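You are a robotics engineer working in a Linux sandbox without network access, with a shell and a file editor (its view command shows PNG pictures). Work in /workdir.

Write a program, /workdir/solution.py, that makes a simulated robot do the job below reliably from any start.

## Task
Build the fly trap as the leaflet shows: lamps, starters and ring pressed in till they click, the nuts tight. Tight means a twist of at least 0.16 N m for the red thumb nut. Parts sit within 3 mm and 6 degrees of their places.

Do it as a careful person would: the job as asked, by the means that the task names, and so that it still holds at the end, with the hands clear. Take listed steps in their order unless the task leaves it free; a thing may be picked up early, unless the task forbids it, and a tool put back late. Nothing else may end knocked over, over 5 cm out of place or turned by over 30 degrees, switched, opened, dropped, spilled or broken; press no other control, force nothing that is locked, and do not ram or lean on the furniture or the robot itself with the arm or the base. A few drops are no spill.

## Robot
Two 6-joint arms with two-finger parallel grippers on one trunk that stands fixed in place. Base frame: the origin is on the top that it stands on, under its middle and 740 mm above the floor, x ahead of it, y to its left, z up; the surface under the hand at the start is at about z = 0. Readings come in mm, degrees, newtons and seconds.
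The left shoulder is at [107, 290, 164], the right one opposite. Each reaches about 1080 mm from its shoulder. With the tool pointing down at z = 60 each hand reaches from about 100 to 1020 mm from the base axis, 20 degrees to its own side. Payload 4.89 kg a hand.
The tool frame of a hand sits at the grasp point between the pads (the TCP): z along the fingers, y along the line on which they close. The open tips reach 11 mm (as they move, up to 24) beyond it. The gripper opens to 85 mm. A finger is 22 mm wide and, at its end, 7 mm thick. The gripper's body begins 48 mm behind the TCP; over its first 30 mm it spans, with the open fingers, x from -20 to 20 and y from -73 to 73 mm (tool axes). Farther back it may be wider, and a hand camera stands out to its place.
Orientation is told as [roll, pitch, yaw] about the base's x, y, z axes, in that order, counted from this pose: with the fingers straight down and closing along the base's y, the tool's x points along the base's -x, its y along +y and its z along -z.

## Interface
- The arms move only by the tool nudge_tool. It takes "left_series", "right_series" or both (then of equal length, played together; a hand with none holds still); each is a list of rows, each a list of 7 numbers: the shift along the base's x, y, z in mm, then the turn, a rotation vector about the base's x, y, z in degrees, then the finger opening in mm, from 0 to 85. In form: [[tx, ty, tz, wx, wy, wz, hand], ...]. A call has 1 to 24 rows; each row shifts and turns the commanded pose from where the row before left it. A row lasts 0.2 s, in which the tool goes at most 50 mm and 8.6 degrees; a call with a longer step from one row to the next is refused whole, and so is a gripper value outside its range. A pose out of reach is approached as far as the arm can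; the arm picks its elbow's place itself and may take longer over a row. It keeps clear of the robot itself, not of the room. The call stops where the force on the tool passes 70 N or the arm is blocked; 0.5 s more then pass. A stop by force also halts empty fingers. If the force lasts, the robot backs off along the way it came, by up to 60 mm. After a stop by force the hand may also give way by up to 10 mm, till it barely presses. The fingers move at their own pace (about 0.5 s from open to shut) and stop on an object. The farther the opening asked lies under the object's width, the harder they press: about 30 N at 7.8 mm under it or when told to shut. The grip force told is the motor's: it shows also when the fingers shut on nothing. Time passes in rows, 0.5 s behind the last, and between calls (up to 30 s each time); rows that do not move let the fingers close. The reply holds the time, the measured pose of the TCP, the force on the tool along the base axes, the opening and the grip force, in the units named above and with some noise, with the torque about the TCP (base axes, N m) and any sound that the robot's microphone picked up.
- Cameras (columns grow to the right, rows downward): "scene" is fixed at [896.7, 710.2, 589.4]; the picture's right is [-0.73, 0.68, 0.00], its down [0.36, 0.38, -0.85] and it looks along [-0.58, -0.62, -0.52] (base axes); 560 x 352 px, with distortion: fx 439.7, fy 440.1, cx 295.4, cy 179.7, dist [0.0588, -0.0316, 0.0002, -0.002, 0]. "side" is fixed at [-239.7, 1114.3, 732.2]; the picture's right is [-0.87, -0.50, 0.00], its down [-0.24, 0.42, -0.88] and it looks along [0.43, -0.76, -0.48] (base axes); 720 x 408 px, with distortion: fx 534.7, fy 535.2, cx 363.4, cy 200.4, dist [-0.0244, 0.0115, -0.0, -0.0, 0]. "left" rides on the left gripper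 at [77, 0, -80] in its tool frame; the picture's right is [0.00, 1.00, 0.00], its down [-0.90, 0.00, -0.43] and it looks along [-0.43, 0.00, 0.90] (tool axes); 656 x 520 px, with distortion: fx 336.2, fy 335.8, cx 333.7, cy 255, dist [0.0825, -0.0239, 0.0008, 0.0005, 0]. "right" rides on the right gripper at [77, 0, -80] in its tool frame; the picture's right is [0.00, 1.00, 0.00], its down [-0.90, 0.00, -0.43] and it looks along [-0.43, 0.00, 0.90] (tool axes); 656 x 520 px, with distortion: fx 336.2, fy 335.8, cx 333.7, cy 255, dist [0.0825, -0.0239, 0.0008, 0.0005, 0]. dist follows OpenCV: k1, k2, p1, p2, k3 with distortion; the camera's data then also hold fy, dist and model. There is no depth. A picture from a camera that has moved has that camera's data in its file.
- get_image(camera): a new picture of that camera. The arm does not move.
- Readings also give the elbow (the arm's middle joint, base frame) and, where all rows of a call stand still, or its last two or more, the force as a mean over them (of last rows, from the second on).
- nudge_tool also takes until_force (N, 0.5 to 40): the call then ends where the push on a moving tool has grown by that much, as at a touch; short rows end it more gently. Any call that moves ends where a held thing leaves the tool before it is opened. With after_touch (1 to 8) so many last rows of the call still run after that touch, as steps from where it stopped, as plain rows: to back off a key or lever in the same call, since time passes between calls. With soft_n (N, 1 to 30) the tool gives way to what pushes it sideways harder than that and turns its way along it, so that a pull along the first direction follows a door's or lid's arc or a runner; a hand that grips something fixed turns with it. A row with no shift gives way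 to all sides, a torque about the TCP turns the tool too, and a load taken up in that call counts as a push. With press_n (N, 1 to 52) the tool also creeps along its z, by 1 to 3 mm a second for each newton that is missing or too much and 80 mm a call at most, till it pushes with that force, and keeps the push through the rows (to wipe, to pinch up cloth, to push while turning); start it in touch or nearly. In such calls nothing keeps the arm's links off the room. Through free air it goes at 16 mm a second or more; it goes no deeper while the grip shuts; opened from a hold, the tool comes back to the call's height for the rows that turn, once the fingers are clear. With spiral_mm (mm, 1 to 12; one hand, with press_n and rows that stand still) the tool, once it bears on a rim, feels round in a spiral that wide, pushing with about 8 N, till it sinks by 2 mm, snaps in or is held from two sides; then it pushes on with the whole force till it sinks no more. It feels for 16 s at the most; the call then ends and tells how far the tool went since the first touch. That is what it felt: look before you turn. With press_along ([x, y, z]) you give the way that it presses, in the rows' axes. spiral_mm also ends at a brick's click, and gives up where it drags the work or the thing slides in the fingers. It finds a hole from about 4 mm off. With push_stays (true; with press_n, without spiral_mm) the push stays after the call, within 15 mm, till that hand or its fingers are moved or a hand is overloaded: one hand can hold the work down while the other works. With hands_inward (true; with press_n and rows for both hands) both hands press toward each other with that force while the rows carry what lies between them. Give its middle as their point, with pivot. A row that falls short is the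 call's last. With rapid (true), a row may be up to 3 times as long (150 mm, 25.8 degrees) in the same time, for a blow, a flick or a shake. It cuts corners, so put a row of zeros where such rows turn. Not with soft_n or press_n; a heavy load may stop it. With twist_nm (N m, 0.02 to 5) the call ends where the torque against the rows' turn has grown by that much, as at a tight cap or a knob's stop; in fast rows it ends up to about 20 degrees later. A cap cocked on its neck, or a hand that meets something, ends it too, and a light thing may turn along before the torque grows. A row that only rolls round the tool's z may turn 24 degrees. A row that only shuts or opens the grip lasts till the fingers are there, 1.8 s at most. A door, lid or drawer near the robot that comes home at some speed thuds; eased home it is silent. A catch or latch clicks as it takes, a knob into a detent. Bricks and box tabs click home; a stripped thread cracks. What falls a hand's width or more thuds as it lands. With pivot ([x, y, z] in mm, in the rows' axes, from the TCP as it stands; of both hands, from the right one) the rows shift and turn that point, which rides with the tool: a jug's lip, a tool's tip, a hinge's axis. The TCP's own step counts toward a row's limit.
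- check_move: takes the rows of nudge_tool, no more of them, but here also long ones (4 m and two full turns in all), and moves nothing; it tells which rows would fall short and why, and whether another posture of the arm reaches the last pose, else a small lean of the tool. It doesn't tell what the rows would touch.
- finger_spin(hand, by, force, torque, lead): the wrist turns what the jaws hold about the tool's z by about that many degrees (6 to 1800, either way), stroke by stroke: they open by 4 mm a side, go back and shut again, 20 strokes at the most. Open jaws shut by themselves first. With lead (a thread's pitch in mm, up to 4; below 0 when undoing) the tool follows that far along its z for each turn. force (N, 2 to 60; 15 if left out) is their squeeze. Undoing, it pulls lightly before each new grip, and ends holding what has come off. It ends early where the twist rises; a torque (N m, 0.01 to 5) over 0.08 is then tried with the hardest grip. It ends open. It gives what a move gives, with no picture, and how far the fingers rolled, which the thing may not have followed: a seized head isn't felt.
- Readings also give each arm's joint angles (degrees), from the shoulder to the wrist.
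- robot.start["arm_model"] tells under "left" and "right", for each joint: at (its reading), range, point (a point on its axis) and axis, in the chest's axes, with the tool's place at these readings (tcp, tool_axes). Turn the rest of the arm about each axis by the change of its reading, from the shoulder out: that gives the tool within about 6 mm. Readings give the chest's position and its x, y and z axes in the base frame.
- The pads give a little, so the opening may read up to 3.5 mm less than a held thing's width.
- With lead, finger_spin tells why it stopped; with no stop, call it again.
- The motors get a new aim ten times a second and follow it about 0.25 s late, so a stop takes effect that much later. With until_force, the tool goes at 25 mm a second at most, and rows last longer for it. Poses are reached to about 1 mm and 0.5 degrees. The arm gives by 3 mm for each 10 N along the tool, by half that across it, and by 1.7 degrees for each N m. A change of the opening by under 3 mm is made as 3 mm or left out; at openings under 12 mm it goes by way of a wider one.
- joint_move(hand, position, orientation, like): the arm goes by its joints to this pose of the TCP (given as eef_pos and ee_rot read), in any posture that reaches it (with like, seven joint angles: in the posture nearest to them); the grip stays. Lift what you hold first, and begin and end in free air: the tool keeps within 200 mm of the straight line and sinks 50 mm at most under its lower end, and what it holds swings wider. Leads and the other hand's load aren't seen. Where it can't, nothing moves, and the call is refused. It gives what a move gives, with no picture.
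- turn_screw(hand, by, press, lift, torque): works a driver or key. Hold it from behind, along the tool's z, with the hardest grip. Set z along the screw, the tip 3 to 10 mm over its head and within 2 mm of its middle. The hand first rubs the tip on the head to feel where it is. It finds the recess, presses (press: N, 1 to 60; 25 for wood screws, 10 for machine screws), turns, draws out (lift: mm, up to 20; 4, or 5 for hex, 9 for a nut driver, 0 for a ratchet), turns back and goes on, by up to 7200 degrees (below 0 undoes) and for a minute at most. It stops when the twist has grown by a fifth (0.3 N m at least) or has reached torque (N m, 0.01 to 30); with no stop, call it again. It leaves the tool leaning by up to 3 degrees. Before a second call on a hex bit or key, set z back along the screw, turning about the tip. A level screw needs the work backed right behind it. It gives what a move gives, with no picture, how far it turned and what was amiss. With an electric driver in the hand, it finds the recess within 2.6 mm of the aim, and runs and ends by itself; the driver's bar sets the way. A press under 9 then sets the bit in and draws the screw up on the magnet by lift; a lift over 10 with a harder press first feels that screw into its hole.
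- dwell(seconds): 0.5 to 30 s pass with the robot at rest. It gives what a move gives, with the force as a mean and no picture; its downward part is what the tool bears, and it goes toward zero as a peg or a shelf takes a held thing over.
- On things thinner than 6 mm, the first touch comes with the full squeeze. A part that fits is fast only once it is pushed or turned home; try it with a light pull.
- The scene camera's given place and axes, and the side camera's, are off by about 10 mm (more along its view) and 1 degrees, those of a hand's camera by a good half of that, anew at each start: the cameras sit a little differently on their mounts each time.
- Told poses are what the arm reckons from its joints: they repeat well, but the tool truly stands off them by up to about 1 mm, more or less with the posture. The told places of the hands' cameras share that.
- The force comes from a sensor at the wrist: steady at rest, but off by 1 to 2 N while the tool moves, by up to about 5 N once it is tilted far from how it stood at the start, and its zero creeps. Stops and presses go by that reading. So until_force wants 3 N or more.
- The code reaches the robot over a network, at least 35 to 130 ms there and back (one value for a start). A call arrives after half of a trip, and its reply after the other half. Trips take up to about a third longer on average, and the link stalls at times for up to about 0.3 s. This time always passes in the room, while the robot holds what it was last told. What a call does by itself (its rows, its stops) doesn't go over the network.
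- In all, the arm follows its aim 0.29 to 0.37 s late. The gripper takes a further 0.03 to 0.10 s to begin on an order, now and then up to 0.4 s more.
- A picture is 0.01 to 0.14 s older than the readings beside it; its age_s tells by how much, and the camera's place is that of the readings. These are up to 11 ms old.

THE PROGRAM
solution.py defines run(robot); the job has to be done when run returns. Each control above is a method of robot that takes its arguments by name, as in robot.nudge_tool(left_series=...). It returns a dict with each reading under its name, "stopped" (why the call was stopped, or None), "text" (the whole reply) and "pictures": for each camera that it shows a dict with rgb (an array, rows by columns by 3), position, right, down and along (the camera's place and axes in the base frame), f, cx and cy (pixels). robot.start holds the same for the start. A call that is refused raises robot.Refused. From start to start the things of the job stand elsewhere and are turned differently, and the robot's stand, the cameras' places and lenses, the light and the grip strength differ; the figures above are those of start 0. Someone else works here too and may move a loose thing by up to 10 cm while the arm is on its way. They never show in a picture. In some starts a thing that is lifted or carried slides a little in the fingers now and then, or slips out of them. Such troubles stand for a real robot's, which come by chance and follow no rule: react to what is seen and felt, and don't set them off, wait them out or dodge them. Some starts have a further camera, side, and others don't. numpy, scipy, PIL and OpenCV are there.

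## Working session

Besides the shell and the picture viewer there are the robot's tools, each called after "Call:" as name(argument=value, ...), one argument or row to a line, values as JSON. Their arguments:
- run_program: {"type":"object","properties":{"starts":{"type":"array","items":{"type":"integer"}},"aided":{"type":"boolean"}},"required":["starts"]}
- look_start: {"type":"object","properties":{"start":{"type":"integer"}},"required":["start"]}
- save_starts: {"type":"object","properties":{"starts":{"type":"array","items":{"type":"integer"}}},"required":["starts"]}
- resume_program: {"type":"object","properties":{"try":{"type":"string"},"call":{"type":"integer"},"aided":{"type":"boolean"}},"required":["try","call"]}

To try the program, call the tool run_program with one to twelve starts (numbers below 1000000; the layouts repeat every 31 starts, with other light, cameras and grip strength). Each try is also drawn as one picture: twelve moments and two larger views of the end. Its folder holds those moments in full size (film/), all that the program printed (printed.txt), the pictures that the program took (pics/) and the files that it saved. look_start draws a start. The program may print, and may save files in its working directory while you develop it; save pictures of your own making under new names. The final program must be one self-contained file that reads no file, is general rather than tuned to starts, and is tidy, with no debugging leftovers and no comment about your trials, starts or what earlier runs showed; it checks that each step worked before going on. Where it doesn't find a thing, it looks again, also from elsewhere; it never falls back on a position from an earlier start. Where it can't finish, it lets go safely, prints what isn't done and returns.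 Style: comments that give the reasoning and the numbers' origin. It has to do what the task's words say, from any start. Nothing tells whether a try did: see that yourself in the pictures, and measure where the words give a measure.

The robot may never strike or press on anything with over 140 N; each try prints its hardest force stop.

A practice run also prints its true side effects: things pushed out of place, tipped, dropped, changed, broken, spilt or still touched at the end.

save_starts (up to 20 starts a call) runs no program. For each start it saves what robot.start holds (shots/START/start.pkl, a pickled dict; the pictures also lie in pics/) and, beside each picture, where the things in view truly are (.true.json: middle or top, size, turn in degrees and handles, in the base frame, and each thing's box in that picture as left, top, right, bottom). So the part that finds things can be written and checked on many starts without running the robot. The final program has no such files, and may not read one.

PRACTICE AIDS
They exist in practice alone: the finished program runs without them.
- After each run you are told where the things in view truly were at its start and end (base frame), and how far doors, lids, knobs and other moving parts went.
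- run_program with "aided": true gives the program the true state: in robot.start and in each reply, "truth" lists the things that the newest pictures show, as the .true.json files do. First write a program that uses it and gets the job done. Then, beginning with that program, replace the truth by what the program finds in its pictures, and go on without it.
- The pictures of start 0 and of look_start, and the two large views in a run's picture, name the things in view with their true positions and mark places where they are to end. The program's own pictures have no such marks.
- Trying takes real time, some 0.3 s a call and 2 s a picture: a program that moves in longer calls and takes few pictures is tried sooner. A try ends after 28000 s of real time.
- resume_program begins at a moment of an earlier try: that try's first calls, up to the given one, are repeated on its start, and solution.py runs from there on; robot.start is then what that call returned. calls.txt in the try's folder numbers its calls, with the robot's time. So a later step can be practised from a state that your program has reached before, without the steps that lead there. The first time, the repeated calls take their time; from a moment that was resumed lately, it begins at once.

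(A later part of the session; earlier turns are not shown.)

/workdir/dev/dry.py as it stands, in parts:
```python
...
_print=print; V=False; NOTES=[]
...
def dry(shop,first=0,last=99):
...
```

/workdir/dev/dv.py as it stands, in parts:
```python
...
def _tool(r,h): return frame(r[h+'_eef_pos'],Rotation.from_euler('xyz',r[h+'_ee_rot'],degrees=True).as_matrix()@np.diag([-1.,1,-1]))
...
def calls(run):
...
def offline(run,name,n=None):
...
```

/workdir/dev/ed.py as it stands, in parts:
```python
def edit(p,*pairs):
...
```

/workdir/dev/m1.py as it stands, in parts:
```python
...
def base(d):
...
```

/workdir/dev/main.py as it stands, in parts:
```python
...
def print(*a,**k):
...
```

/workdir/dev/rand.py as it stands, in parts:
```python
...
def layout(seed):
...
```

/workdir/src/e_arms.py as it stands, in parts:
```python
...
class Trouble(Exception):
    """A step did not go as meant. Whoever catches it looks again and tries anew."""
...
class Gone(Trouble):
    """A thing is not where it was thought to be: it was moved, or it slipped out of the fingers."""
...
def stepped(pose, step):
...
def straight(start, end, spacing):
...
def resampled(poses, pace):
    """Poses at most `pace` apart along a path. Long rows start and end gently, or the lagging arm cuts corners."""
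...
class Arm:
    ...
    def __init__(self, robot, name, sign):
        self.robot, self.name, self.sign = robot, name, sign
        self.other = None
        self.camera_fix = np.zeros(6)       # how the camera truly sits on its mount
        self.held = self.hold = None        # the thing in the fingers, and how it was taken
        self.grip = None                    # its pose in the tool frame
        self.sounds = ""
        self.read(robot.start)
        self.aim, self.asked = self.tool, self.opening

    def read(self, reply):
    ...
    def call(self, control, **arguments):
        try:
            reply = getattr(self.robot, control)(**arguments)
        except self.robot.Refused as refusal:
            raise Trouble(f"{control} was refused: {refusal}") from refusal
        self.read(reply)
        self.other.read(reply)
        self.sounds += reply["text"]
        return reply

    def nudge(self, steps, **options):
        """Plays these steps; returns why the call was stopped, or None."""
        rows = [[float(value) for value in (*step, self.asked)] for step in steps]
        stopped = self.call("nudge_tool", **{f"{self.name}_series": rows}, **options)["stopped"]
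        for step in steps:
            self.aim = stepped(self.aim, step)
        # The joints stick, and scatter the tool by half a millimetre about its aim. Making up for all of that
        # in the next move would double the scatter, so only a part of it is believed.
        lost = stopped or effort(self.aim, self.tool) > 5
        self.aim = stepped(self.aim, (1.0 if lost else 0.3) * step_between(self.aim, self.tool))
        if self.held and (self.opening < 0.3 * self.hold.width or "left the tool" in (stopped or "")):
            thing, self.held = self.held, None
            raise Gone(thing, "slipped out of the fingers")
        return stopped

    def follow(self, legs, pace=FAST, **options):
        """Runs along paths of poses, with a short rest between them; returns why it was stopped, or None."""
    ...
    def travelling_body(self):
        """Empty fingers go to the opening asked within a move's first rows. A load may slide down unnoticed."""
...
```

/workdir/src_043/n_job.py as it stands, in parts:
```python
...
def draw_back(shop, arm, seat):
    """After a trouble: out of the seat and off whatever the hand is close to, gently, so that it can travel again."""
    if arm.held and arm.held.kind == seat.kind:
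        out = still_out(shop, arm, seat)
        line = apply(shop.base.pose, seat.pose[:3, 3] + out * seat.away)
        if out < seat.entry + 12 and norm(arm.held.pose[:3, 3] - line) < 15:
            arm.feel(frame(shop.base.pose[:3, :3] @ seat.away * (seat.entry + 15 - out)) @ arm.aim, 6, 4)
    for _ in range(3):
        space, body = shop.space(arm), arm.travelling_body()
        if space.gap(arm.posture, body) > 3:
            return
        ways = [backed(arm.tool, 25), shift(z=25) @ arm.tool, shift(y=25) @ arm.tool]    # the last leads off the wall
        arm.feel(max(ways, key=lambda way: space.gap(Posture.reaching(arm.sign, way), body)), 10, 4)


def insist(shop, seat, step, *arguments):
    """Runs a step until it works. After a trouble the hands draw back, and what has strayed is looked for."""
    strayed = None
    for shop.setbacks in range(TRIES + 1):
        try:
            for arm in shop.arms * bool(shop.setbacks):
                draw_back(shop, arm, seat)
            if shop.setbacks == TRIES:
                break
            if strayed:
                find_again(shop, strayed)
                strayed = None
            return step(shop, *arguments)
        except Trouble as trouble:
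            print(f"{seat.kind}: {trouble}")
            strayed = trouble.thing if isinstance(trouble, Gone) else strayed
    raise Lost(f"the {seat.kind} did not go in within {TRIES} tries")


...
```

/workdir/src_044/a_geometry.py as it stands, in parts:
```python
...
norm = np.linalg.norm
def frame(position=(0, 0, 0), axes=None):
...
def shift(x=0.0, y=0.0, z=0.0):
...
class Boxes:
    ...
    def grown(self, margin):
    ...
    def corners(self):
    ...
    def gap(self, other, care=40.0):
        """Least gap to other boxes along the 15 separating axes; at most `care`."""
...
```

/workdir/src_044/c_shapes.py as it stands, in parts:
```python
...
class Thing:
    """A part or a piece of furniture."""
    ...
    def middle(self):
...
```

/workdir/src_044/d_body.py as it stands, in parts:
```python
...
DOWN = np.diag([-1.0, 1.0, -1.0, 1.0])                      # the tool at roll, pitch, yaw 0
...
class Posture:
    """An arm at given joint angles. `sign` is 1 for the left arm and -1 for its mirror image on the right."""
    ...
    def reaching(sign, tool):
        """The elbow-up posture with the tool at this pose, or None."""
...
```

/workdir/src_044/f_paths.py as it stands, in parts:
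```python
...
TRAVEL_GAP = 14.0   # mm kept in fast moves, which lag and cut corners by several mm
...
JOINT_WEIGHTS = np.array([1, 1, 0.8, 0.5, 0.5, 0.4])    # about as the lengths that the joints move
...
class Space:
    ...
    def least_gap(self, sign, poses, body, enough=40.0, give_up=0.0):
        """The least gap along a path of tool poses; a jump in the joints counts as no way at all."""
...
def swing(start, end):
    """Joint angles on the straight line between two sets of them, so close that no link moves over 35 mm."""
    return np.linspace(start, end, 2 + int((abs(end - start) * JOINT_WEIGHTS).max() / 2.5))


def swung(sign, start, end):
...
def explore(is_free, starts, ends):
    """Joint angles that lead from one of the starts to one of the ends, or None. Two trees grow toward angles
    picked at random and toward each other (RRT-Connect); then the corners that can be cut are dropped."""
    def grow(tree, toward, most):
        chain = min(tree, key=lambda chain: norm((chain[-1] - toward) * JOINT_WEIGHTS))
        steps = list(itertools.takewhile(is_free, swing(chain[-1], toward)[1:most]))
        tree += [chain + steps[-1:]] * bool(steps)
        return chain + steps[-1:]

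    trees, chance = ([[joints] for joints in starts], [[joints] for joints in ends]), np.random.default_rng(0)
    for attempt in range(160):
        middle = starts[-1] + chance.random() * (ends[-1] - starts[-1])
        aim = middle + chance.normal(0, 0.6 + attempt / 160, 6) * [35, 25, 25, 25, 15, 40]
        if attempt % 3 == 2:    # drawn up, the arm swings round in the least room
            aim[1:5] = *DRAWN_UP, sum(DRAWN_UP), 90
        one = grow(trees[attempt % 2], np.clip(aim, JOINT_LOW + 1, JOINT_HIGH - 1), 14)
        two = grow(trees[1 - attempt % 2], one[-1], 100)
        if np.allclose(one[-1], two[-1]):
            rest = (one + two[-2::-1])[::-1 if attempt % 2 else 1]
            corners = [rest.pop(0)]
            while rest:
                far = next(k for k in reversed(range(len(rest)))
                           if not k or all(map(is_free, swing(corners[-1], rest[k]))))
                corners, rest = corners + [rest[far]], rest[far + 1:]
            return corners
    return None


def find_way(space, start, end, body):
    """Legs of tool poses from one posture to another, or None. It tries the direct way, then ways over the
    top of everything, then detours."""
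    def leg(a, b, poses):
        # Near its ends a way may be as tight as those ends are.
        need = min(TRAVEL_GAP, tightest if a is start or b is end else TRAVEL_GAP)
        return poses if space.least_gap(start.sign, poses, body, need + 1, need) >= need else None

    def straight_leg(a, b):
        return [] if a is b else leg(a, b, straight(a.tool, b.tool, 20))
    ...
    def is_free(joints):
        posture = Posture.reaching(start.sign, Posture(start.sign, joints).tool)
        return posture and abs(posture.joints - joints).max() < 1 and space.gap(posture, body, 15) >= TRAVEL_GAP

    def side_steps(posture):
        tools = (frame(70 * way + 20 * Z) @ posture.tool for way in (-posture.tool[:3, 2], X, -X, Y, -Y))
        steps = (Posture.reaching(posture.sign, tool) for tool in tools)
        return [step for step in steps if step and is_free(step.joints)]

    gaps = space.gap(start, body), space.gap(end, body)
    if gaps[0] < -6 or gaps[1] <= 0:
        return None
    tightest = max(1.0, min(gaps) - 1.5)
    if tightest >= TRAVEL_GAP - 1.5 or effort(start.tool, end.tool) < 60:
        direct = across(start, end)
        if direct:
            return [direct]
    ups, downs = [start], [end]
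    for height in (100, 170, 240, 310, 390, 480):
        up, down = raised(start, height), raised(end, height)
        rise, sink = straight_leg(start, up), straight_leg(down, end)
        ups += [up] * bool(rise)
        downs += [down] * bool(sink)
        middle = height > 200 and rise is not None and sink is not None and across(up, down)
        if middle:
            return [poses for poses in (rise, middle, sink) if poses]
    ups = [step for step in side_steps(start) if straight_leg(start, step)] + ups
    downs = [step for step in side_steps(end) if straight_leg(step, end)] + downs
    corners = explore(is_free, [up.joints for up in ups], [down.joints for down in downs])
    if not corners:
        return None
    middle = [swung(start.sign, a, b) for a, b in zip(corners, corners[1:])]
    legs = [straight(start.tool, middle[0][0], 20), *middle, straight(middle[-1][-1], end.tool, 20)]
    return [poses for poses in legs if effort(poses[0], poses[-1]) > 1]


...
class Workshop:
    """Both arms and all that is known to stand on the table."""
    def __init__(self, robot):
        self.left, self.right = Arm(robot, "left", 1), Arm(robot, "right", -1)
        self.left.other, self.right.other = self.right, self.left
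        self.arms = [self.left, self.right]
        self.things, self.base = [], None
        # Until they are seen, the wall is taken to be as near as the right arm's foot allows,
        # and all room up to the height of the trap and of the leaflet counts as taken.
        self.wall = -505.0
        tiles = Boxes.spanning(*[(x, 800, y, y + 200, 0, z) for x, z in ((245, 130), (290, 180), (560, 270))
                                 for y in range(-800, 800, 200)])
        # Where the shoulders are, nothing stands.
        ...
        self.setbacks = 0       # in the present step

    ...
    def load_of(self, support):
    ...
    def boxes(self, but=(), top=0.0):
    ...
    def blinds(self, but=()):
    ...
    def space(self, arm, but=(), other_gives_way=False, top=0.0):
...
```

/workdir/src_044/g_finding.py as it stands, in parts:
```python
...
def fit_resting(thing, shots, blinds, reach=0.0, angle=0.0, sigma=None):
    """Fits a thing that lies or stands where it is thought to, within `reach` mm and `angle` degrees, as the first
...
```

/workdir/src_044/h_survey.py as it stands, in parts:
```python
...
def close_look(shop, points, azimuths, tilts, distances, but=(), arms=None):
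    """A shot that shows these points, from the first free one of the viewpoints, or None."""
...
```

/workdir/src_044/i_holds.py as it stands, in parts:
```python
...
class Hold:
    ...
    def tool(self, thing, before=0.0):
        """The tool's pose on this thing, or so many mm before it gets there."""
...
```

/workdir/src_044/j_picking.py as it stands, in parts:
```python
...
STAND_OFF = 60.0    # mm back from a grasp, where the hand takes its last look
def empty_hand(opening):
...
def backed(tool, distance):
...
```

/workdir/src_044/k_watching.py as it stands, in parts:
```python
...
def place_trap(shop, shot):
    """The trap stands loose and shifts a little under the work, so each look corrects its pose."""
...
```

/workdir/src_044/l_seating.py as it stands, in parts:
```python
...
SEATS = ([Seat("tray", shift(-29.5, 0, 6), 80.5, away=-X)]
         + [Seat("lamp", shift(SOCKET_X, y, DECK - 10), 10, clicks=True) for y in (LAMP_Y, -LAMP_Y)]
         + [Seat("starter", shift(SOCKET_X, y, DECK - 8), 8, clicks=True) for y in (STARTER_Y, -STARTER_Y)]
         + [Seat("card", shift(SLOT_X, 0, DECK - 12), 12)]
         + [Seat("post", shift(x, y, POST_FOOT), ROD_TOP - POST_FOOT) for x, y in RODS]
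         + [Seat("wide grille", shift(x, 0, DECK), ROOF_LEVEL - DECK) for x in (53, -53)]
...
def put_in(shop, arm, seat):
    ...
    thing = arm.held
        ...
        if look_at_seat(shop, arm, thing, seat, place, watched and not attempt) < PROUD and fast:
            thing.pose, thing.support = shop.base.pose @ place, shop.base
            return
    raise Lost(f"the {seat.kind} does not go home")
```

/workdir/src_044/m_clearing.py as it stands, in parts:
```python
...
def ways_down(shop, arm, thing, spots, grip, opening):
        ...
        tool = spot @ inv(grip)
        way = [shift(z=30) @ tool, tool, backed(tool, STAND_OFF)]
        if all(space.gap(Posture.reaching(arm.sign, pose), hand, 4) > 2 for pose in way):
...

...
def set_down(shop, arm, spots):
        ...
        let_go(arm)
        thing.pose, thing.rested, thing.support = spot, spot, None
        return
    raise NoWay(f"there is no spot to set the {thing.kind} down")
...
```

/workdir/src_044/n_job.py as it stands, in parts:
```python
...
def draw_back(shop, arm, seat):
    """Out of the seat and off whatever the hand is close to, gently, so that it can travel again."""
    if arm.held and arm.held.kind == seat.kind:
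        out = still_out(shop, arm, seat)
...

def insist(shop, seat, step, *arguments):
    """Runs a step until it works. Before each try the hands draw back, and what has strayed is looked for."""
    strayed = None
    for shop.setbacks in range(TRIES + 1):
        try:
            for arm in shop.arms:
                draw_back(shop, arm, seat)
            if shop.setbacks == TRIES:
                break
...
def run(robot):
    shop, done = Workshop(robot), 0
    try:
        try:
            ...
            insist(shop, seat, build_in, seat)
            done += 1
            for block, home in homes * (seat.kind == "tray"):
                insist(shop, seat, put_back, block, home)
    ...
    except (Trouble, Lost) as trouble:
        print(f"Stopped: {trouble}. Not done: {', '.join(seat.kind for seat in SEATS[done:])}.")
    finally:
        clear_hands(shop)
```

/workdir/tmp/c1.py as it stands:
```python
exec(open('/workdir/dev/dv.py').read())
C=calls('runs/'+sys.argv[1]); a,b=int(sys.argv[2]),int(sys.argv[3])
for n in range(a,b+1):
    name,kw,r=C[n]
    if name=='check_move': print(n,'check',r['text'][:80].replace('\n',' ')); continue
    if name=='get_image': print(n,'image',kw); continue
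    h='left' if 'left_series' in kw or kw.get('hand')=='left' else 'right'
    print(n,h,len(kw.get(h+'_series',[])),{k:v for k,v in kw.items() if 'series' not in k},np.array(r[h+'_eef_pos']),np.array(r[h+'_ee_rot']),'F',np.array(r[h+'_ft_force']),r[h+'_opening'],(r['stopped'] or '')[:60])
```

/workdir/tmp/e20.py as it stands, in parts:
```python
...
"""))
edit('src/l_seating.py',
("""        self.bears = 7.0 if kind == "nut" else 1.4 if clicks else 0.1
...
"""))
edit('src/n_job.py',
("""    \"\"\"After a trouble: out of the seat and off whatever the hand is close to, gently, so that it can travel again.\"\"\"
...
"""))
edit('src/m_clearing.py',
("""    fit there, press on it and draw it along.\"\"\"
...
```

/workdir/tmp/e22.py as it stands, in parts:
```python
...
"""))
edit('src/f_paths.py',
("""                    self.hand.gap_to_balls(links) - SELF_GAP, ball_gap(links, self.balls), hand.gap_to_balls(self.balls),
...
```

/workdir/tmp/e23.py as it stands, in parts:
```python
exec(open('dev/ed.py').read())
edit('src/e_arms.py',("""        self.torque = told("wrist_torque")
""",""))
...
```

```bash
cd /workdir && python tmp/c1.py 044_start100 342 356; grep -l "heard: pop" runs/*/log.txt; grep -h "heard" runs/04[34]*/log.txt runs/037*/log.txt | grep -o "heard: [a-z ,]*" | sort | uniq -c; cat > tmp/t22.py <<'EOF'
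exec(open('dev/dv.py').read())
C=calls('runs/044_start100')
for n in (351,):
    name,kw,r=C[n]
    print(r['text'])
    prev=[c[2] for c in C[:n] if 'left_eef_pos' in c[2]][-1]
    t=_tool(prev,'left')
    shop=offline('044_start100','before5')
    print([ (x.kind,x.middle().round()) for x in shop.load_of(shop.base)])
    for row in kw['left_series']:
        t=stepped(t,np.array(row[:6])); p=Posture.reaching(1,t)
        print(t[:3,3].round(),Rotation.from_matrix((t@DOWN)[:3,:3]).as_euler('xyz',degrees=True).round(),row[6],p.joints.round(),round(shop.space(shop.left).gap(p,empty_hand(row[6])),1),round(shop.space(shop.left).gap(p,empty_hand(prev['left_opening'])),1))
EOF
python tmp/t22.py
```

```text
342 left 1 {} [ 366.4 -117.4   77.8] [ 0.  -1.  89.8] F [-0.1 -0.5  1.1] 34.8 
343 left 5 {} [ 365.9 -118.2  128. ] [ 0.  -1.  89.8] F [-0.3 -0.6  0.5] 34.8 
344 left 2 {} [ 365.9 -118.2  127.9] [ 0.  -1.  89.8] F [-0.1 -0.7  0.4] 34.8 
345 image {'camera': 'left'}
346 right 2 {} [ 267.1 -111.6  156.3] [ -0.2 -38.9   0.5] F [ 1.7 -0.2  1. ] 85.2 
347 image {'camera': 'right'}
348 left 7 {'until_force': 10} [365.6 -93.3 127.4] [ 0.  -1.  89.8] F [ 0.  -0.4  0.6] 34.8 
349 left 1 {} [365.5 -93.4 127.3] [ 0.  -1.  89.8] F [-0.1 -0.4  0.6] 14.8 
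350 check every row is in reach
351 left 24 {} [678.2 452.7 813.6] [-74.9  26.6 144.3] F [-1.7  2.2  1.4] 15.2 
352 left 24 {} [557.7 205.6 682.9] [-11.  -36.1  -2.3] F [ 0.7  0.9 -0.4] 15.2 
353 left 24 {} [562.5 186.3 163.7] [  0.1   0.1 -85.7] F [0. 0. 1.] 15.2 
354 left 2 {} [562.4 186.3 163.6] [  0.1   0.1 -85.7] F [0.1 0.  1.2] 15.2 
355 image {'camera': 'left'}
356 left 3 {} [562.  186.6 130.9] [  0.1   0.1 -85.7] F [-0.1  0.   1.3] 15.2 
runs/044_start100/log.txt
      1 heard: pop
    174 heard: snap
      5 heard: thud
time: 571.4
left_eef_pos: [678.2, 452.7, 813.6]
left_ee_rot: [-74.9, 26.6, 144.3]
left_ft_force: [-1.7, 2.2, 1.4]
left_wrist_torque: [-0.18, 0.06, -0.42]
left_opening: 15.2
left_gripper_force: 0.1
left_joint angles: [0.8, 11.9, 0.0, 48.1, 130.3, 136.5, 132.0]
left_elbow: [147.9, 412.0, 580.0]
right_eef_pos: [267.1, -111.6, 156.3]
right_ee_rot: [-0.2, -38.9, 0.5]
right_ft_force: [1.7, -0.1, 1.1]
right_wrist_torque: [0.04, 0.3, -0.02]
right_opening: 85.2
right_gripper_force: 0.0
right_joint angles: [54.5, -11.3, 0.0, 146.6, 160.5, 120.7, 47.1]
right_elbow: [6.0, -484.1, 581.0]
left joints allow a turn about the tool's z of: [300.0, -40.0]
chest position: [0.0, -0.1, 164.0]
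chest axes: [[1.0, 0.0, 0.0], [0.0, 1.0, 0.0], [0.0, 0.0, 1.0]]
heard: pop
[('tray', array([332., -50.,  16.])), ('lamp', array([367., -24.,  86.])), ('lamp', array([367., -77.,  86.])), ('starter', array([367.,  16.,  55.])), ('starter', array([ 367., -116.,   55.]))]
[381. -92. 137.] [-2. -1. 91.] 15.0 [ 46.  20.  99. 119.  92. 136.] -10.0 -10.0
[419. -87. 160.] [-5.  0. 93.] 15.0 [ 44.  19.  96. 120.  94. 136.] 26.4 26.5
[455. -80. 184.] [-9.  1. 94.] 15.0 [ 42.  19.  94. 120.  96. 136.] 38.8 38.8
[490. -69. 210.] [-13.   2.  96.] 15.0 [ 40.  19.  92. 121.  98. 136.] 38.8 38.8
[523. -56. 237.] [-16.   3.  98.] 15.0 [ 38.  18.  90. 121. 100. 136.] 38.8 38.8
[555. -41. 264.] [-20.   4. 101.] 15.0 [ 36.  18.  88. 122. 102. 135.] 38.5 38.5
[584. -24. 292.] [-23.   4. 103.] 15.0 [ 34.  18.  85. 122. 104. 135.] 37.6 37.6
[612.  -5. 321.] [-27.   5. 105.] 15.0 [ 32.  17.  83. 123. 106. 135.] 36.7 36.7
[637.  17. 351.] [-30.   6. 107.] 15.0 [ 30.  17.  81. 123. 108. 135.] 35.9 35.9
[660.  40. 381.] [-33.   7. 109.] 15.0 [ 28.  17.  79. 124. 110. 135.] 35.0 35.0
[680.  65. 412.] [-37.   8. 112.] 15.0 [ 26.  16.  77. 124. 111. 134.] 34.1 34.1
[698.  92. 443.] [-40.   9. 114.] 15.0 [ 24.  16.  75. 125. 113. 134.] 33.2 33.2
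[713. 119. 474.] [-43.  10. 116.] 15.0 [ 22.  16.  72. 125. 115. 134.] 32.4 32.4
[725. 148. 506.] [-46.  11. 119.] 15.0 [ 20.  15.  70. 126. 117. 134.] 31.5 31.5
[734. 178. 537.] [-50.  12. 121.] 15.0 [ 18.  15.  68. 126. 119. 134.] 30.6 30.6
[741. 209. 569.] [-53.  14. 124.] 15.0 [ 17.  15.  66. 127. 121. 133.] 29.8 29.8
[744. 240. 601.] [-56.  15. 126.] 15.0 [ 15.  14.  64. 127. 123. 133.] 28.8 28.8
[744. 271. 632.] [-59.  16. 129.] 15.0 [ 13.  14.  62. 128. 125. 133.] 27.2 27.2
[741. 302. 664.] [-62.  18. 131.] 15.0 [ 11.  14.  59. 129. 127. 133.] 25.5 25.5
[734. 333. 695.] [-64.  19. 134.] 15.0 [  9.  13.  57. 129. 129. 133.] 23.9 23.9
[725. 364. 725.] [-67.  21. 136.] 15.0 [  7.  13.  55. 130. 131. 132.] 22.2 22.2
[712. 394. 755.] [-70.  23. 139.] 15.0 [  5.  13.  53. 130. 133. 132.] 20.6 20.6
[697. 424. 785.] [-73.  25. 142.] 15.0 [  3.  12.  51. 131. 135. 132.] 19.0 19.0
[678. 452. 814.] [-75.  27. 144.] 15.0 [  1.  12.  49. 131. 137. 132.] 17.4 17.4
```

```bash
cd /workdir && cat > tmp/t23.py <<'EOF'
exec(open('dev/dv.py').read())
import collections
H=collections.defaultdict(list)
for run in sorted(glob.glob('runs/04[34]_*')):
    run=run.split('/')[1]
    for k in range(1,20):
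        try: shop=offline(run,f'before{k}')
        except FileNotFoundError: continue
        for a in shop.arms:
            g=shop.space(a).gap(a.posture,a.travelling_body())
            gf=shop.space(a,other_gives_way=True).gap(a.posture,a.travelling_body())
            if g<=3: H[SEATS[k-1].kind].append((round(g),round(gf)))
for k,v in H.items(): print(k,len(v),v)
EOF
timeout 500 python tmp/t23.py
```

```text
nut 4 [(-14, 38), (-14, 33), (-5, 36), (-5, 24)]
starter 12 [(3, 3), (2, 2), (3, 3), (3, 3), (3, 3), (3, 3), (3, 3), (2, 2), (2, 2), (2, 2), (3, 3), (3, 3)]
```

```bash
cd /workdir && cat > tmp/t24.py <<'EOF'
exec(open('/workdir/dev/rand.py').read().split("if __name__")[0])
import collections
ST=collections.Counter()
_fw=find_way; _ex=explore; USED={}
def explore(is_free,starts,ends):
    r=_ex(is_free,starts,ends)
    USED['r']=None if not r else (bool(is_free(r[0])),bool(is_free(r[-1])),sum(bool(is_free(s)) for s in starts)>0,sum(bool(is_free(s)) for s in ends)>0)
    return r
def find_way(space,start,end,body):
    USED.clear(); r=_fw(space,start,end,body); g=space.gap(start,body),space.gap(end,body)
    who=[f.name for f in traceback.extract_stack() if f.name in('approach','hover','hand_over','set_down','view','post_watcher','park','take_again','slide_out')][-1]
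    b=lambda x:'<-6' if x<-6 else '<1' if x<1 else '<4' if x<4 else '<14' if x<14 else 'free'
    if g[0]<4 or g[1]<4 or USED: ST[(who,b(g[0]),b(g[1]),'rrt '+str(USED['r']) if USED else 'plain',bool(r))]+=1
    ST['all']+=1
    return r
for a in sys.argv[1:]:
    r=dry(layout(int(a)) if a.isdigit() else offline(a,'before0'))
    if not r[0]: _print(a,r)
for k,v in sorted(ST.items(),key=str): _print(k,v)
EOF
(timeout 570 python tmp/t24.py 044_start47 044_start48 044_start77 044_start93 044_start94 044_start95 044_start96 044_start97 044_start98 044_start99 044_start100 044_start104 > tmp/dA.txt 2>&1 &) ; timeout 560 python tmp/t24.py 100 101 102 103 104 105 106 107 108 109 110 111; sleep 15; echo; cat tmp/dA.txt
```

```text
Traceback (most recent call last):
  File "/workdir/tmp/t24.py", line 1, in <module>
    exec(open('/workdir/dev/rand.py').read().split("if __name__")[0])
    ~~~~^^^^^^^^^^^^^^^^^^^^^^^^^^^^^^^^^^^^^^^^^^^^^^^^^^^^^^^^^^^^^
  File "<string>", line 2
    exec(open('/workdir/dev/dry.py').read().split("
                                                  ^
SyntaxError: unterminated string literal (detected at line 2)Traceback (most recent call last):
  File "/workdir/tmp/t24.py", line 1, in <module>
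    exec(open('/workdir/dev/rand.py').read().split("if __name__")[0])
    ~~~~^^^^^^^^^^^^^^^^^^^^^^^^^^^^^^^^^^^^^^^^^^^^^^^^^^^^^^^^^^^^^
  File "<string>", line 2
    exec(open('/workdir/dev/dry.py').read().split("
                                                  ^
SyntaxError: unterminated string literal (detected at line 2)
```

```bash
cd /workdir && sed -i '1s/.*/exec(open("\/workdir\/dev\/rand.py").read().split("\\nif __name__")[0])/' tmp/t24.py; (timeout 570 python tmp/t24.py 044_start47 044_start48 044_start77 044_start93 044_start94 044_start95 044_start96 044_start97 044_start98 044_start99 044_start100 044_start104 > tmp/dA.txt 2>&1 &) ; timeout 560 python tmp/t24.py 100 101 102 103 104 105 106 107 108 109 110 111; sleep 15; echo; cat tmp/dA.txt
```

```text
all 1527
('approach', '<-6', 'free', 'plain', False) 18
('approach', '<1', 'free', 'rrt (False, True, False, True)', True) 2
('approach', '<14', '<14', 'rrt (True, False, True, False)', True) 1
('approach', '<14', 'free', 'rrt (False, True, False, True)', True) 3
('approach', '<14', 'free', 'rrt (True, True, True, True)', True) 7
('approach', '<4', 'free', 'plain', True) 1
('approach', 'free', '<1', 'plain', False) 1
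('approach', 'free', '<1', 'rrt None', False) 2
('approach', 'free', '<14', 'rrt (True, False, True, False)', True) 3
('approach', 'free', '<14', 'rrt (True, False, True, True)', True) 3
('approach', 'free', '<14', 'rrt (True, True, True, True)', True) 5
('approach', 'free', '<14', 'rrt None', False) 2
('approach', 'free', '<4', 'plain', True) 1
('approach', 'free', '<4', 'rrt (True, False, True, False)', True) 2
('approach', 'free', 'free', 'rrt (True, True, True, True)', True) 58
('approach', 'free', 'free', 'rrt None', False) 8
('hand_over', '<-6', 'free', 'plain', False) 6
('hand_over', '<14', 'free', 'rrt (False, True, True, True)', True) 1
('hand_over', '<14', 'free', 'rrt (True, True, True, True)', True) 14
('hand_over', '<14', 'free', 'rrt None', False) 1
('hover', '<-6', 'free', 'plain', False) 13
('hover', '<1', '<14', 'rrt (False, True, False, True)', True) 2
('hover', '<1', '<4', 'rrt (False, True, False, True)', True) 65
('hover', '<1', 'free', 'rrt (False, True, False, True)', True) 14
('hover', '<14', '<14', 'rrt (True, True, True, True)', True) 2
('hover', '<14', 'free', 'rrt (False, True, False, True)', True) 1
('hover', '<14', 'free', 'rrt (False, True, True, True)', True) 4
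('hover', '<14', 'free', 'rrt (True, True, True, True)', True) 15
('hover', '<14', 'free', 'rrt None', False) 4
('hover', '<4', '<14', 'rrt (True, True, True, True)', True) 1
('hover', '<4', 'free', 'plain', True) 2
('hover', 'free', '<4', 'plain', True) 42
('park', '<14', 'free', 'rrt (True, True, True, True)', True) 1
('park', '<14', 'free', 'rrt None', False) 2
('post_watcher', '<14', 'free', 'rrt (True, True, True, True)', True) 1
('post_watcher', 'free', 'free', 'rrt (True, True, True, True)', True) 59
('post_watcher', 'free', 'free', 'rrt None', False) 1
('set_down', '<-6', '<14', 'plain', False) 3
('set_down', '<14', '<14', 'rrt (False, False, True, True)', True) 1
('set_down', '<14', '<14', 'rrt (False, True, True, True)', True) 2
('set_down', '<14', '<14', 'rrt (True, False, True, True)', True) 3
('set_down', '<14', '<14', 'rrt (True, True, True, True)', True) 1
('set_down', '<14', '<14', 'rrt None', False) 4
('set_down', '<14', '<4', 'rrt (True, True, True, True)', True) 1
('set_down', '<4', '<14', 'rrt (True, True, True, True)', True) 2
('set_down', 'free', '<4', 'plain', True) 1
('view', '<-6', 'free', 'plain', False) 1
('view', '<14', 'free', 'rrt (True, True, True, True)', True) 1
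('view', 'free', 'free', 'rrt (True, True, True, True)', True) 12
('view', 'free', 'free', 'rrt None', False) 3

all 1463
('approach', '<-6', 'free', 'plain', False) 6
('approach', '<1', 'free', 'rrt (False, True, False, True)', True) 2
('approach', '<14', '<14', 'rrt (False, True, False, True)', True) 1
('approach', '<14', '<14', 'rrt (True, True, True, True)', True) 1
('approach', '<14', 'free', 'rrt (False, True, True, True)', True) 1
('approach', '<14', 'free', 'rrt (True, True, True, True)', True) 13
('approach', '<14', 'free', 'rrt None', False) 1
('approach', '<4', '<14', 'plain', True) 1
('approach', '<4', 'free', 'plain', True) 1
('approach', 'free', '<14', 'rrt (True, True, True, True)', True) 2
('approach', 'free', '<14', 'rrt None', False) 2
('approach', 'free', '<4', 'plain', True) 3
('approach', 'free', 'free', 'rrt (True, True, True, True)', True) 51
('approach', 'free', 'free', 'rrt None', False) 7
('hand_over', '<-6', 'free', 'plain', False) 1
('hand_over', '<14', 'free', 'rrt (False, True, True, True)', True) 3
('hand_over', '<14', 'free', 'rrt (True, True, True, True)', True) 7
('hand_over', '<14', 'free', 'rrt None', False) 4
('hand_over', '<4', 'free', 'plain', True) 1
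('hand_over', '<4', 'free', 'rrt (True, True, True, True)', True) 1
('hover', '<-6', 'free', 'plain', False) 6
('hover', '<1', 'free', 'rrt (False, True, False, True)', True) 4
('hover', '<14', '<14', 'rrt (True, True, True, True)', True) 4
('hover', '<14', '<4', 'plain', True) 66
('hover', '<14', '<4', 'rrt (True, True, True, True)', True) 3
('hover', '<14', 'free', 'rrt (False, True, True, True)', True) 1
('hover', '<14', 'free', 'rrt (True, True, True, True)', True) 18
('hover', '<4', 'free', 'plain', True) 2
('hover', 'free', '<1', 'plain', False) 4
('hover', 'free', '<4', 'plain', True) 37
('hover', 'free', '<4', 'rrt None', False) 1
('hover', 'free', 'free', 'rrt (True, True, True, True)', True) 4
('park', 'free', 'free', 'rrt (True, True, True, True)', True) 2
('post_watcher', '<14', 'free', 'rrt (True, True, True, True)', True) 1
('post_watcher', 'free', 'free', 'rrt (True, True, True, True)', True) 50
('post_watcher', 'free', 'free', 'rrt None', False) 3
('set_down', '<-6', 'free', 'plain', False) 5
('set_down', '<1', 'free', 'rrt (False, True, False, True)', True) 1
('set_down', '<1', 'free', 'rrt None', False) 1
('set_down', '<14', '<14', 'rrt (True, False, True, True)', True) 1
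('set_down', '<14', '<14', 'rrt (True, True, True, True)', True) 8
('set_down', 'free', 'free', 'rrt (True, True, True, True)', True) 2
('set_down', 'free', 'free', 'rrt None', False) 5
('view', '<-6', 'free', 'plain', False) 2
('view', '<14', 'free', 'rrt (True, True, True, True)', True) 2
('view', '<14', 'free', 'rrt None', False) 1
('view', 'free', '<14', 'rrt (True, False, True, False)', True) 1
('view', 'free', '<14', 'rrt (True, True, True, True)', True) 1
('view', 'free', 'free', 'rrt (True, True, True, True)', True) 6
('view', 'free', 'free', 'rrt None', False) 1
```

```bash
cd /workdir && cat > tmp/e24.py <<'EOF'
exec(open('dev/ed.py').read())
edit('src/f_paths.py',
("""so close that no link moves over 35 mm.\"\"\"
    return np.linspace(start, end, 2 + int((abs(end - start) * JOINT_WEIGHTS).max() / 2.5))
""","""so close that no link moves over 27 mm.\"\"\"
    return np.linspace(start, end, 2 + int(norm((end - start) * JOINT_WEIGHTS) / 1.5))
"""),
("JOINT_HIGH - 1), 14)","JOINT_HIGH - 1), 30)"),
("grow(trees[1 - attempt % 2], one[-1], 100)","grow(trees[1 - attempt % 2], one[-1], None)"),
("""def find_way(space, start, end, body):
""","""def step_off(space, start, body):
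    \"\"\"For an arm that all but touches something: tool poses of a short step that comes no closer and ends clear.\"\"\"
    least = space.gap(start, body) - 0.5
    for way in (Z, -start.tool[:3, 2], X, -X, Y, -Y):
        poses = straight(start.tool, frame(30 * way) @ start.tool, 5)
        if min(space.least_gap(start.sign, poses, body, give_up=least) - least,
               space.least_gap(start.sign, poses[-1:], body) - 2.5) >= 0:
            return poses
    return None


def find_way(space, start, end, body):
"""),
("""        # Near its ends a way may be as tight as those ends are.
        need = min(TRAVEL_GAP, tightest if a is start or b is end else TRAVEL_GAP)
        return poses if space.least_gap(start.sign, poses, body, need + 1, need) >= need else None
""","""        # Near its ends a way may be as tight as those ends are. Finer steps then keep it from jumping a thin thing.
        need = min(TRAVEL_GAP, tightest if a is start or b is end else TRAVEL_GAP)
        steps = poses if need > 9 else poses[:1] + resampled(poses, 6 + 2 * need)
        return poses if space.least_gap(start.sign, steps, body, need + 1, need) >= need else None
"""),
("""    gaps = space.gap(start, body), space.gap(end, body)
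    if gaps[0] < -6 or gaps[1] <= 0:
        return None
""","""    def roots(postures):
        return [posture.joints for posture in [one for one in postures if is_free(one.joints)] or postures]

    gaps = space.gap(start, body), space.gap(end, body)
    if gaps[0] < -6 or gaps[1] < 1:
        return None
    if gaps[0] < 1:
        first = step_off(space, start, body)
        rest = first and find_way(space, Posture.reaching(start.sign, first[-1]), end, body)
        return rest and [first] + rest
"""),
("""    corners = explore(is_free, [up.joints for up in ups], [down.joints for down in downs])
    if not corners:
        return None
    middle = [swung(start.sign, a, b) for a, b in zip(corners, corners[1:])]
""","""    corners = explore(is_free, roots(ups), roots(downs))
    if not corners:
        return None
    middle = [swung(start.sign, a, b) for a, b in zip(corners, corners[1:])]
    # Where a detour has to begin or end in a tight place, that step has not been checked yet.
    for root, poses in ((corners[0], middle[0][:2]), (corners[-1], middle[-1][-2:])):
        if not (is_free(root) or leg(start, end, poses)):
            return None
"""),
("""        self.things, self.base = [], None
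""","""        self.things, self.base = [], None
        self.built = {}         # the part in each seat that has been filled
"""))
edit('src/e_arms.py',
("""        self.sounds = ""
""","""        self.sounds, self.heard_pop = "", False
"""),
("""        stopped = self.call("nudge_tool", **{f"{self.name}_series": rows}, **options)["stopped"]
""","""        reply = self.call("nudge_tool", **{f"{self.name}_series": rows}, **options)
        stopped = reply["stopped"]
"""),
("""            raise Gone(thing, "slipped out of the fingers")
""","""            raise Gone(thing, "slipped out of the fingers")
        if "pop" in reply["text"]:
            raise Trouble("a catch was heard to let go")
"""),
("""        self.sounds += reply["text"]
""","""        self.sounds += reply["text"]
        self.heard_pop |= "pop" in reply["text"]
"""))
edit('src/l_seating.py',
("""            thing.pose, thing.support = shop.base.pose @ place, shop.base
""","""            thing.pose, thing.support = shop.base.pose @ place, shop.base
            shop.built[seat] = thing
"""))
edit('src/m_clearing.py',
("way = [shift(z=30) @ tool, tool, backed(tool, STAND_OFF)]","way = [shift(z=42 if thing.support else 30) @ tool, tool, backed(tool, STAND_OFF)]"),
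("""        thing.pose, thing.rested, thing.support = spot, spot, None
""","""        thing.pose, thing.rested, thing.support = spot, spot, thing.support if spot is thing.rested else None
"""))
edit('src/n_job.py',
("""    \"\"\"Out of the seat and off whatever the hand is close to, gently, so that it can travel again.\"\"\"
""","""    \"\"\"After a trouble: out of the seat and off whatever the hand is close to, gently, so that it can travel again.\"\"\"
"""),
("""def insist(shop, seat, step, *arguments):
    \"\"\"Runs a step until it works. Before each try the hands draw back, and what has strayed is looked for.\"\"\"
""","""def is_missing(shop, thing):
    \"\"\"Whether a built-in part's place can be seen, and is empty.\"\"\"
    shot = close_look(shop, thing.boxes().corners(), (0, 180, 40, -40), (40, 25), (260, 340), [thing])
    if not shot:
        return False
    place_trap(shop, shot)
    fit = fit_resting(Thing(thing.kind, thing.pose), [shot], shop.blinds([thing]).grown(-0.3), sigma=(1,) * 6)
    return fit.count >= 12 and fit.share < 0.45


def mend(shop):
    \"\"\"After a pop, each part that had clicked in is looked at, and one that has come out is built in again.\"\"\"
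    missing = [seat for seat, thing in shop.built.items() if seat.clicks and is_missing(shop, thing)]
    for arm in shop.arms:
        arm.heard_pop = False
    for seat in missing:
        shop.built.pop(seat).support = None
    for seat in missing:
        insist(shop, seat, build_in, seat)


def insist(shop, seat, step, *arguments):
    \"\"\"Runs a step until it works. After a trouble the hands draw back, and what has strayed is looked for.\"\"\"
"""),
("""            for arm in shop.arms:
                draw_back(shop, arm, seat)
""","""            for arm in shop.arms * bool(shop.setbacks):
                draw_back(shop, arm, seat)
"""),
("""                strayed = None
            return step(shop, *arguments)
""","""                strayed = None
            if any(arm.heard_pop for arm in shop.arms):
                mend(shop)
            return step(shop, *arguments)
"""),
("    shop, done = Workshop(robot), 0\n","    shop = Workshop(robot)\n"),
("            done += 1\n",""),
("""        print(f"Stopped: {trouble}. Not done: {', '.join(seat.kind for seat in SEATS[done:])}.")
""","""        print(f"Stopped: {trouble}. Not done: {', '.join(seat.kind for seat in SEATS if seat not in shop.built)}.")
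"""))
EOF
python tmp/e24.py; awk 'length>120{print FILENAME": "FNR": "length}' src/*.py
(timeout 570 python tmp/t24.py 044_start47 044_start48 044_start77 044_start93 044_start94 044_start95 044_start96 044_start97 044_start98 044_start99 044_start100 044_start104 > tmp/dA.txt 2>&1 &) ; time timeout 570 python tmp/t24.py 100 101 102 103 104 105 106 107 108 109 110 111 | grep -v "True, True, True, True"; sleep 5; echo; cat tmp/dA.txt | grep -v "True, True, True, True"
```

```text
all 1653
('approach', '<-6', 'free', 'plain', False) 17
('approach', '<1', 'free', 'plain', True) 1
('approach', '<14', 'free', 'rrt (False, True, False, True)', True) 3
('approach', '<4', 'free', 'plain', True) 1
('approach', 'free', '<1', 'plain', False) 3
('approach', 'free', '<14', 'rrt (True, False, True, False)', True) 3
('approach', 'free', '<14', 'rrt None', False) 3
('approach', 'free', '<4', 'plain', True) 1
('approach', 'free', '<4', 'rrt (True, False, True, False)', True) 2
('approach', 'free', 'free', 'rrt None', False) 10
('hand_over', 'free', '<14', 'rrt None', False) 12
('hover', '<-6', 'free', 'plain', False) 15
('hover', '<1', '<14', 'plain', True) 4
('hover', '<1', '<4', 'plain', True) 62
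('hover', '<1', 'free', 'plain', True) 13
('hover', '<14', 'free', 'rrt (False, True, False, True)', True) 1
('hover', '<14', 'free', 'rrt None', False) 3
('hover', '<4', 'free', 'plain', True) 2
('hover', 'free', '<4', 'plain', True) 104
('park', '<14', 'free', 'rrt None', False) 2
('post_watcher', 'free', 'free', 'rrt None', False) 1
('set_down', '<-6', '<14', 'plain', False) 3
('set_down', '<14', '<14', 'rrt None', False) 4
('set_down', 'free', '<4', 'plain', True) 1
('view', '<-6', 'free', 'plain', False) 1
('view', 'free', 'free', 'rrt None', False) 1

all 1536
('approach', '<-6', 'free', 'plain', False) 6
('approach', '<1', 'free', 'plain', True) 1
('approach', '<14', '<14', 'rrt (False, True, False, True)', True) 1
('approach', '<14', 'free', 'rrt None', False) 1
('approach', '<4', '<14', 'plain', True) 1
('approach', '<4', 'free', 'plain', True) 1
('approach', 'free', '<14', 'rrt None', False) 2
('approach', 'free', '<4', 'plain', True) 3
('approach', 'free', 'free', 'rrt None', False) 7
('hand_over', '<-6', 'free', 'plain', False) 1
('hand_over', '<14', 'free', 'rrt (False, True, False, True)', True) 1
('hand_over', '<14', 'free', 'rrt None', False) 3
('hand_over', '<4', 'free', 'plain', True) 1
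('hand_over', 'free', '<14', 'rrt None', False) 15
('hover', '<-6', 'free', 'plain', False) 6
('hover', '<1', 'free', 'plain', True) 3
('hover', '<14', '<4', 'plain', True) 62
('hover', '<4', 'free', 'plain', True) 2
('hover', 'free', '<1', 'plain', False) 4
('hover', 'free', '<4', 'plain', True) 37
('hover', 'free', '<4', 'rrt None', False) 1
('post_watcher', 'free', 'free', 'rrt None', False) 4
('set_down', '<-6', 'free', 'plain', False) 5
('set_down', '<1', 'free', 'plain', True) 1
('set_down', 'free', '<1', 'plain', False) 1
('set_down', 'free', 'free', 'rrt None', False) 3
('view', '<-6', 'free', 'plain', False) 2
('view', '<14', 'free', 'rrt None', False) 1
('view', 'free', '<14', 'rrt (True, False, True, False)', True) 1
('view', 'free', 'free', 'rrt None', False) 2
real	5m53.826s
user	5m50.845s
sys	0m0.078s
```

```bash
cd /workdir && cat > tmp/t25.py <<'EOF'
exec(open("/workdir/dev/rand.py").read().split("\nif __name__")[0])
_fw=find_way
def find_way(space,start,end,body):
    r=_fw(space,start,end,body)
    st=[f.name for f in traceback.extract_stack()]
    if not r and 'hand_over' in st:
        g=space.gap(start,body),space.gap(end,body)
        _print('fail',st[-4:-1],np.round(g,1),start.tool[:3,3].round(),end.tool[:3,3].round())
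        if g[0]>0:
            _print('  straight',[round(space.gap(Posture.reaching(start.sign,p),body),1) if Posture.reaching(start.sign,p) else None for p in straight(start.tool,end.tool,9)[-16:]])
            _print('  backed',[round(space.gap(Posture.reaching(start.sign,backed(end.tool,d)),body),1) for d in range(0,100,10)])
            _print('  up',[round(space.gap(Posture.reaching(start.sign,shift(z=d)@end.tool),body),1) for d in range(0,100,10)])
    return r
for a in sys.argv[1:]:
    r=dry(layout(int(a)) if a.isdigit() else offline(a,'before0'),0,5)
    _print(a,r)
EOF
timeout 500 python tmp/t25.py 044_start47 044_start48 044_start77 044_start93 044_start94 | cut -c1-250
```

```text
fail ['hand_over', 'go', 'way'] [40.  7.] [ 411. -346.  423.] [300. -37. 298.]
  straight [40.0, 40.0, 40.0, 40.0, 40.0, 40.0, None, None, None, None, None, None, np.float64(11.6), np.float64(8.3), np.float64(5.3), np.float64(7.0)]
  backed [np.float64(7.0), np.float64(8.5), np.float64(18.5), np.float64(28.5), -inf, -inf, -inf, -inf, -inf, -inf]
  up [np.float64(7.0), np.float64(4.6), np.float64(10.6), np.float64(16.7), np.float64(22.8), np.float64(28.9), np.float64(35.0), 40.0, 40.0, 40.0]
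fail ['hand_over', 'go', 'way'] [40.  7.] [ 411. -346.  423.] [300. -37. 298.]
  straight [40.0, 40.0, 40.0, 40.0, 40.0, 40.0, None, None, None, None, None, None, np.float64(11.6), np.float64(8.3), np.float64(5.3), np.float64(7.0)]
  backed [np.float64(7.0), np.float64(8.5), np.float64(18.5), np.float64(28.5), -inf, -inf, -inf, -inf, -inf, -inf]
  up [np.float64(7.0), np.float64(4.6), np.float64(10.6), np.float64(16.7), np.float64(22.8), np.float64(28.9), np.float64(35.0), 40.0, 40.0, 40.0]
fail ['hand_over', 'go', 'way'] [40.  7.] [ 411. -346.  423.] [290. -40. 292.]
  straight [np.float64(39.2), np.float64(39.6), 40.0, 40.0, 40.0, 40.0, np.float64(38.3), np.float64(33.8), np.float64(29.3), None, None, None, None, None, np.float64(5.7), np.float64(7.0)]
  backed [np.float64(7.0), np.float64(8.5), np.float64(18.5), -inf, -inf, -inf, -inf, 40.0, 40.0, 40.0]
  up [np.float64(7.0), np.float64(3.1), np.float64(7.8), np.float64(12.5), np.float64(17.1), np.float64(21.8), np.float64(26.5), np.float64(31.1), 40.0, 40.0]
fail ['hand_over', 'go', 'way'] [40.  7.] [ 411. -346.  423.] [300. -37. 298.]
  straight [40.0, 40.0, 40.0, 40.0, 40.0, 40.0, None, None, None, None, None, None, np.float64(11.6), np.float64(8.3), np.float64(5.3), np.float64(7.0)]
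  backed [np.float64(7.0), np.float64(8.5), np.float64(18.5), np.float64(28.5), -inf, -inf, -inf, -inf, -inf, -inf]
  up [np.float64(7.0), np.float64(4.6), np.float64(10.6), np.float64(16.7), np.float64(22.8), np.float64(28.9), np.float64(35.0), 40.0, 40.0, 40.0]
044_start47 (True, 26, 423, ['moved lamp from [172.  28.] to [487.  28.]', 'moved starter from [91. 75.] to [150. 194.]', 'moved ring from [141.  40.] to [526. 188.]', 'lamp: no way to the lamp in the other hand', 'moved lamp from [278. 531.] to [278
fail ['travel', 'go', 'way'] [11.5 19.3] [217. 501.  56.] [300. -43. 236.]
  straight [40.0, 40.0, 40.0, 40.0, 40.0, np.float64(39.6), np.float64(39.2), np.float64(39.0), np.float64(38.8), np.float64(38.8), np.float64(33.1), np.float64(26.9), np.float64(24.1), np.float64(22.4), np.float64(20.8), np.float64(19.3)]
  backed [np.float64(19.3), np.float64(23.1), np.float64(31.3), np.float64(39.6), 40.0, 40.0, 40.0, 40.0, 40.0, 40.0]
  up [np.float64(19.3), np.float64(27.6), np.float64(35.9), 40.0, 40.0, 40.0, 40.0, 40.0, 40.0, 40.0]
fail ['hand_over', 'travel', 'way'] [11.5 19.3] [217. 501.  56.] [300. -43. 236.]
  straight [40.0, 40.0, 40.0, 40.0, 40.0, np.float64(39.6), np.float64(39.2), np.float64(39.0), np.float64(38.8), np.float64(38.8), np.float64(33.1), np.float64(26.9), np.float64(24.1), np.float64(22.4), np.float64(20.8), np.float64(19.3)]
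  backed [np.float64(19.3), np.float64(23.1), np.float64(31.3), np.float64(39.6), 40.0, 40.0, 40.0, 40.0, 40.0, 40.0]
  up [np.float64(19.3), np.float64(27.6), np.float64(35.9), 40.0, 40.0, 40.0, 40.0, 40.0, 40.0, 40.0]
fail ['hand_over', 'travel', 'way'] [-16.6  19.3] [217. 501.  56.] [300. -43. 236.]
044_start48 (True, 19, 232, ['moved ring from [164. 455.] to [344. 590.]', 'lamp: the lamp had to be moved first', 'moved starter from [267. 138.] to [202. 160.]', 'starter: the starter had to be moved first'])
fail ['hand_over', 'go', 'way'] [40.  7.] [ 411. -346.  423.] [300. -34. 302.]
  straight [np.float64(39.6), np.float64(39.8), np.float64(39.9), 40.0, 40.0, 40.0, np.float64(39.7), np.float64(35.3), np.float64(30.8), np.float64(26.3), np.float64(21.7), np.float64(17.2), np.float64(12.5), np.float64(8.4), np.float64(4.9), np.flo
  backed [np.float64(7.0), np.float64(8.5), np.float64(18.5), np.float64(28.5), np.float64(38.5), 40.0, 40.0, -inf, -inf, -inf]
  up [np.float64(7.0), np.float64(5.4), np.float64(12.2), np.float64(19.1), np.float64(26.0), np.float64(28.8), np.float64(26.5), np.float64(19.6), np.float64(12.7), np.float64(18.3)]
044_start77 (True, 11, 230, ['moved starter from [246.  10.] to [217. -72.]', 'lamp: no way to the lamp in the other hand', 'moved lamp from [590.  28.] to [590.  28.]'])
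fail ['hand_over', 'go', 'way'] [40.  7.] [ 411. -346.  423.] [300. -34. 302.]
  straight [np.float64(39.1), np.float64(39.2), np.float64(39.4), np.float64(39.5), np.float64(39.6), np.float64(35.9), np.float64(32.2), np.float64(28.5), np.float64(24.8), np.float64(21.1), np.float64(17.4), np.float64(13.6), np.float64(9.9), np.fl
  backed [np.float64(7.0), np.float64(8.5), np.float64(18.5), np.float64(28.5), np.float64(38.5), 40.0, 40.0, -inf, -inf, -inf]
  up [np.float64(7.0), np.float64(5.4), np.float64(12.2), np.float64(19.1), np.float64(26.0), np.float64(32.9), np.float64(39.8), 40.0, 40.0, 40.0]
044_start93 (True, 12, 225, ['lamp: no way to the lamp in the other hand', 'moved lamp from [337. 450.] to [337. 450.]'])
fail ['hand_over', 'go', 'way'] [40.  7.] [ 411. -346.  423.] [300. -34. 302.]
  straight [np.float64(39.6), np.float64(39.8), np.float64(39.9), 40.0, 40.0, 40.0, np.float64(39.7), np.float64(35.3), np.float64(30.8), np.float64(26.3), np.float64(21.7), np.float64(17.2), np.float64(12.5), np.float64(8.4), np.float64(4.9), np.flo
  backed [np.float64(7.0), np.float64(8.5), np.float64(18.5), np.float64(28.5), np.float64(38.5), 40.0, 40.0, -inf, -inf, -inf]
  up [np.float64(7.0), np.float64(5.4), np.float64(12.2), np.float64(19.1), np.float64(26.0), np.float64(32.5), np.float64(25.6), np.float64(29.0), np.float64(35.8), 40.0]
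044_start94 (True, 13, 241, ['lamp: no way to the lamp in the other hand', 'moved lamp from [566.  31.] to [566.  31.]', 'moved starter from [110. 299.] to [124. 198.]', 'starter: the starter had to be moved first'])
```

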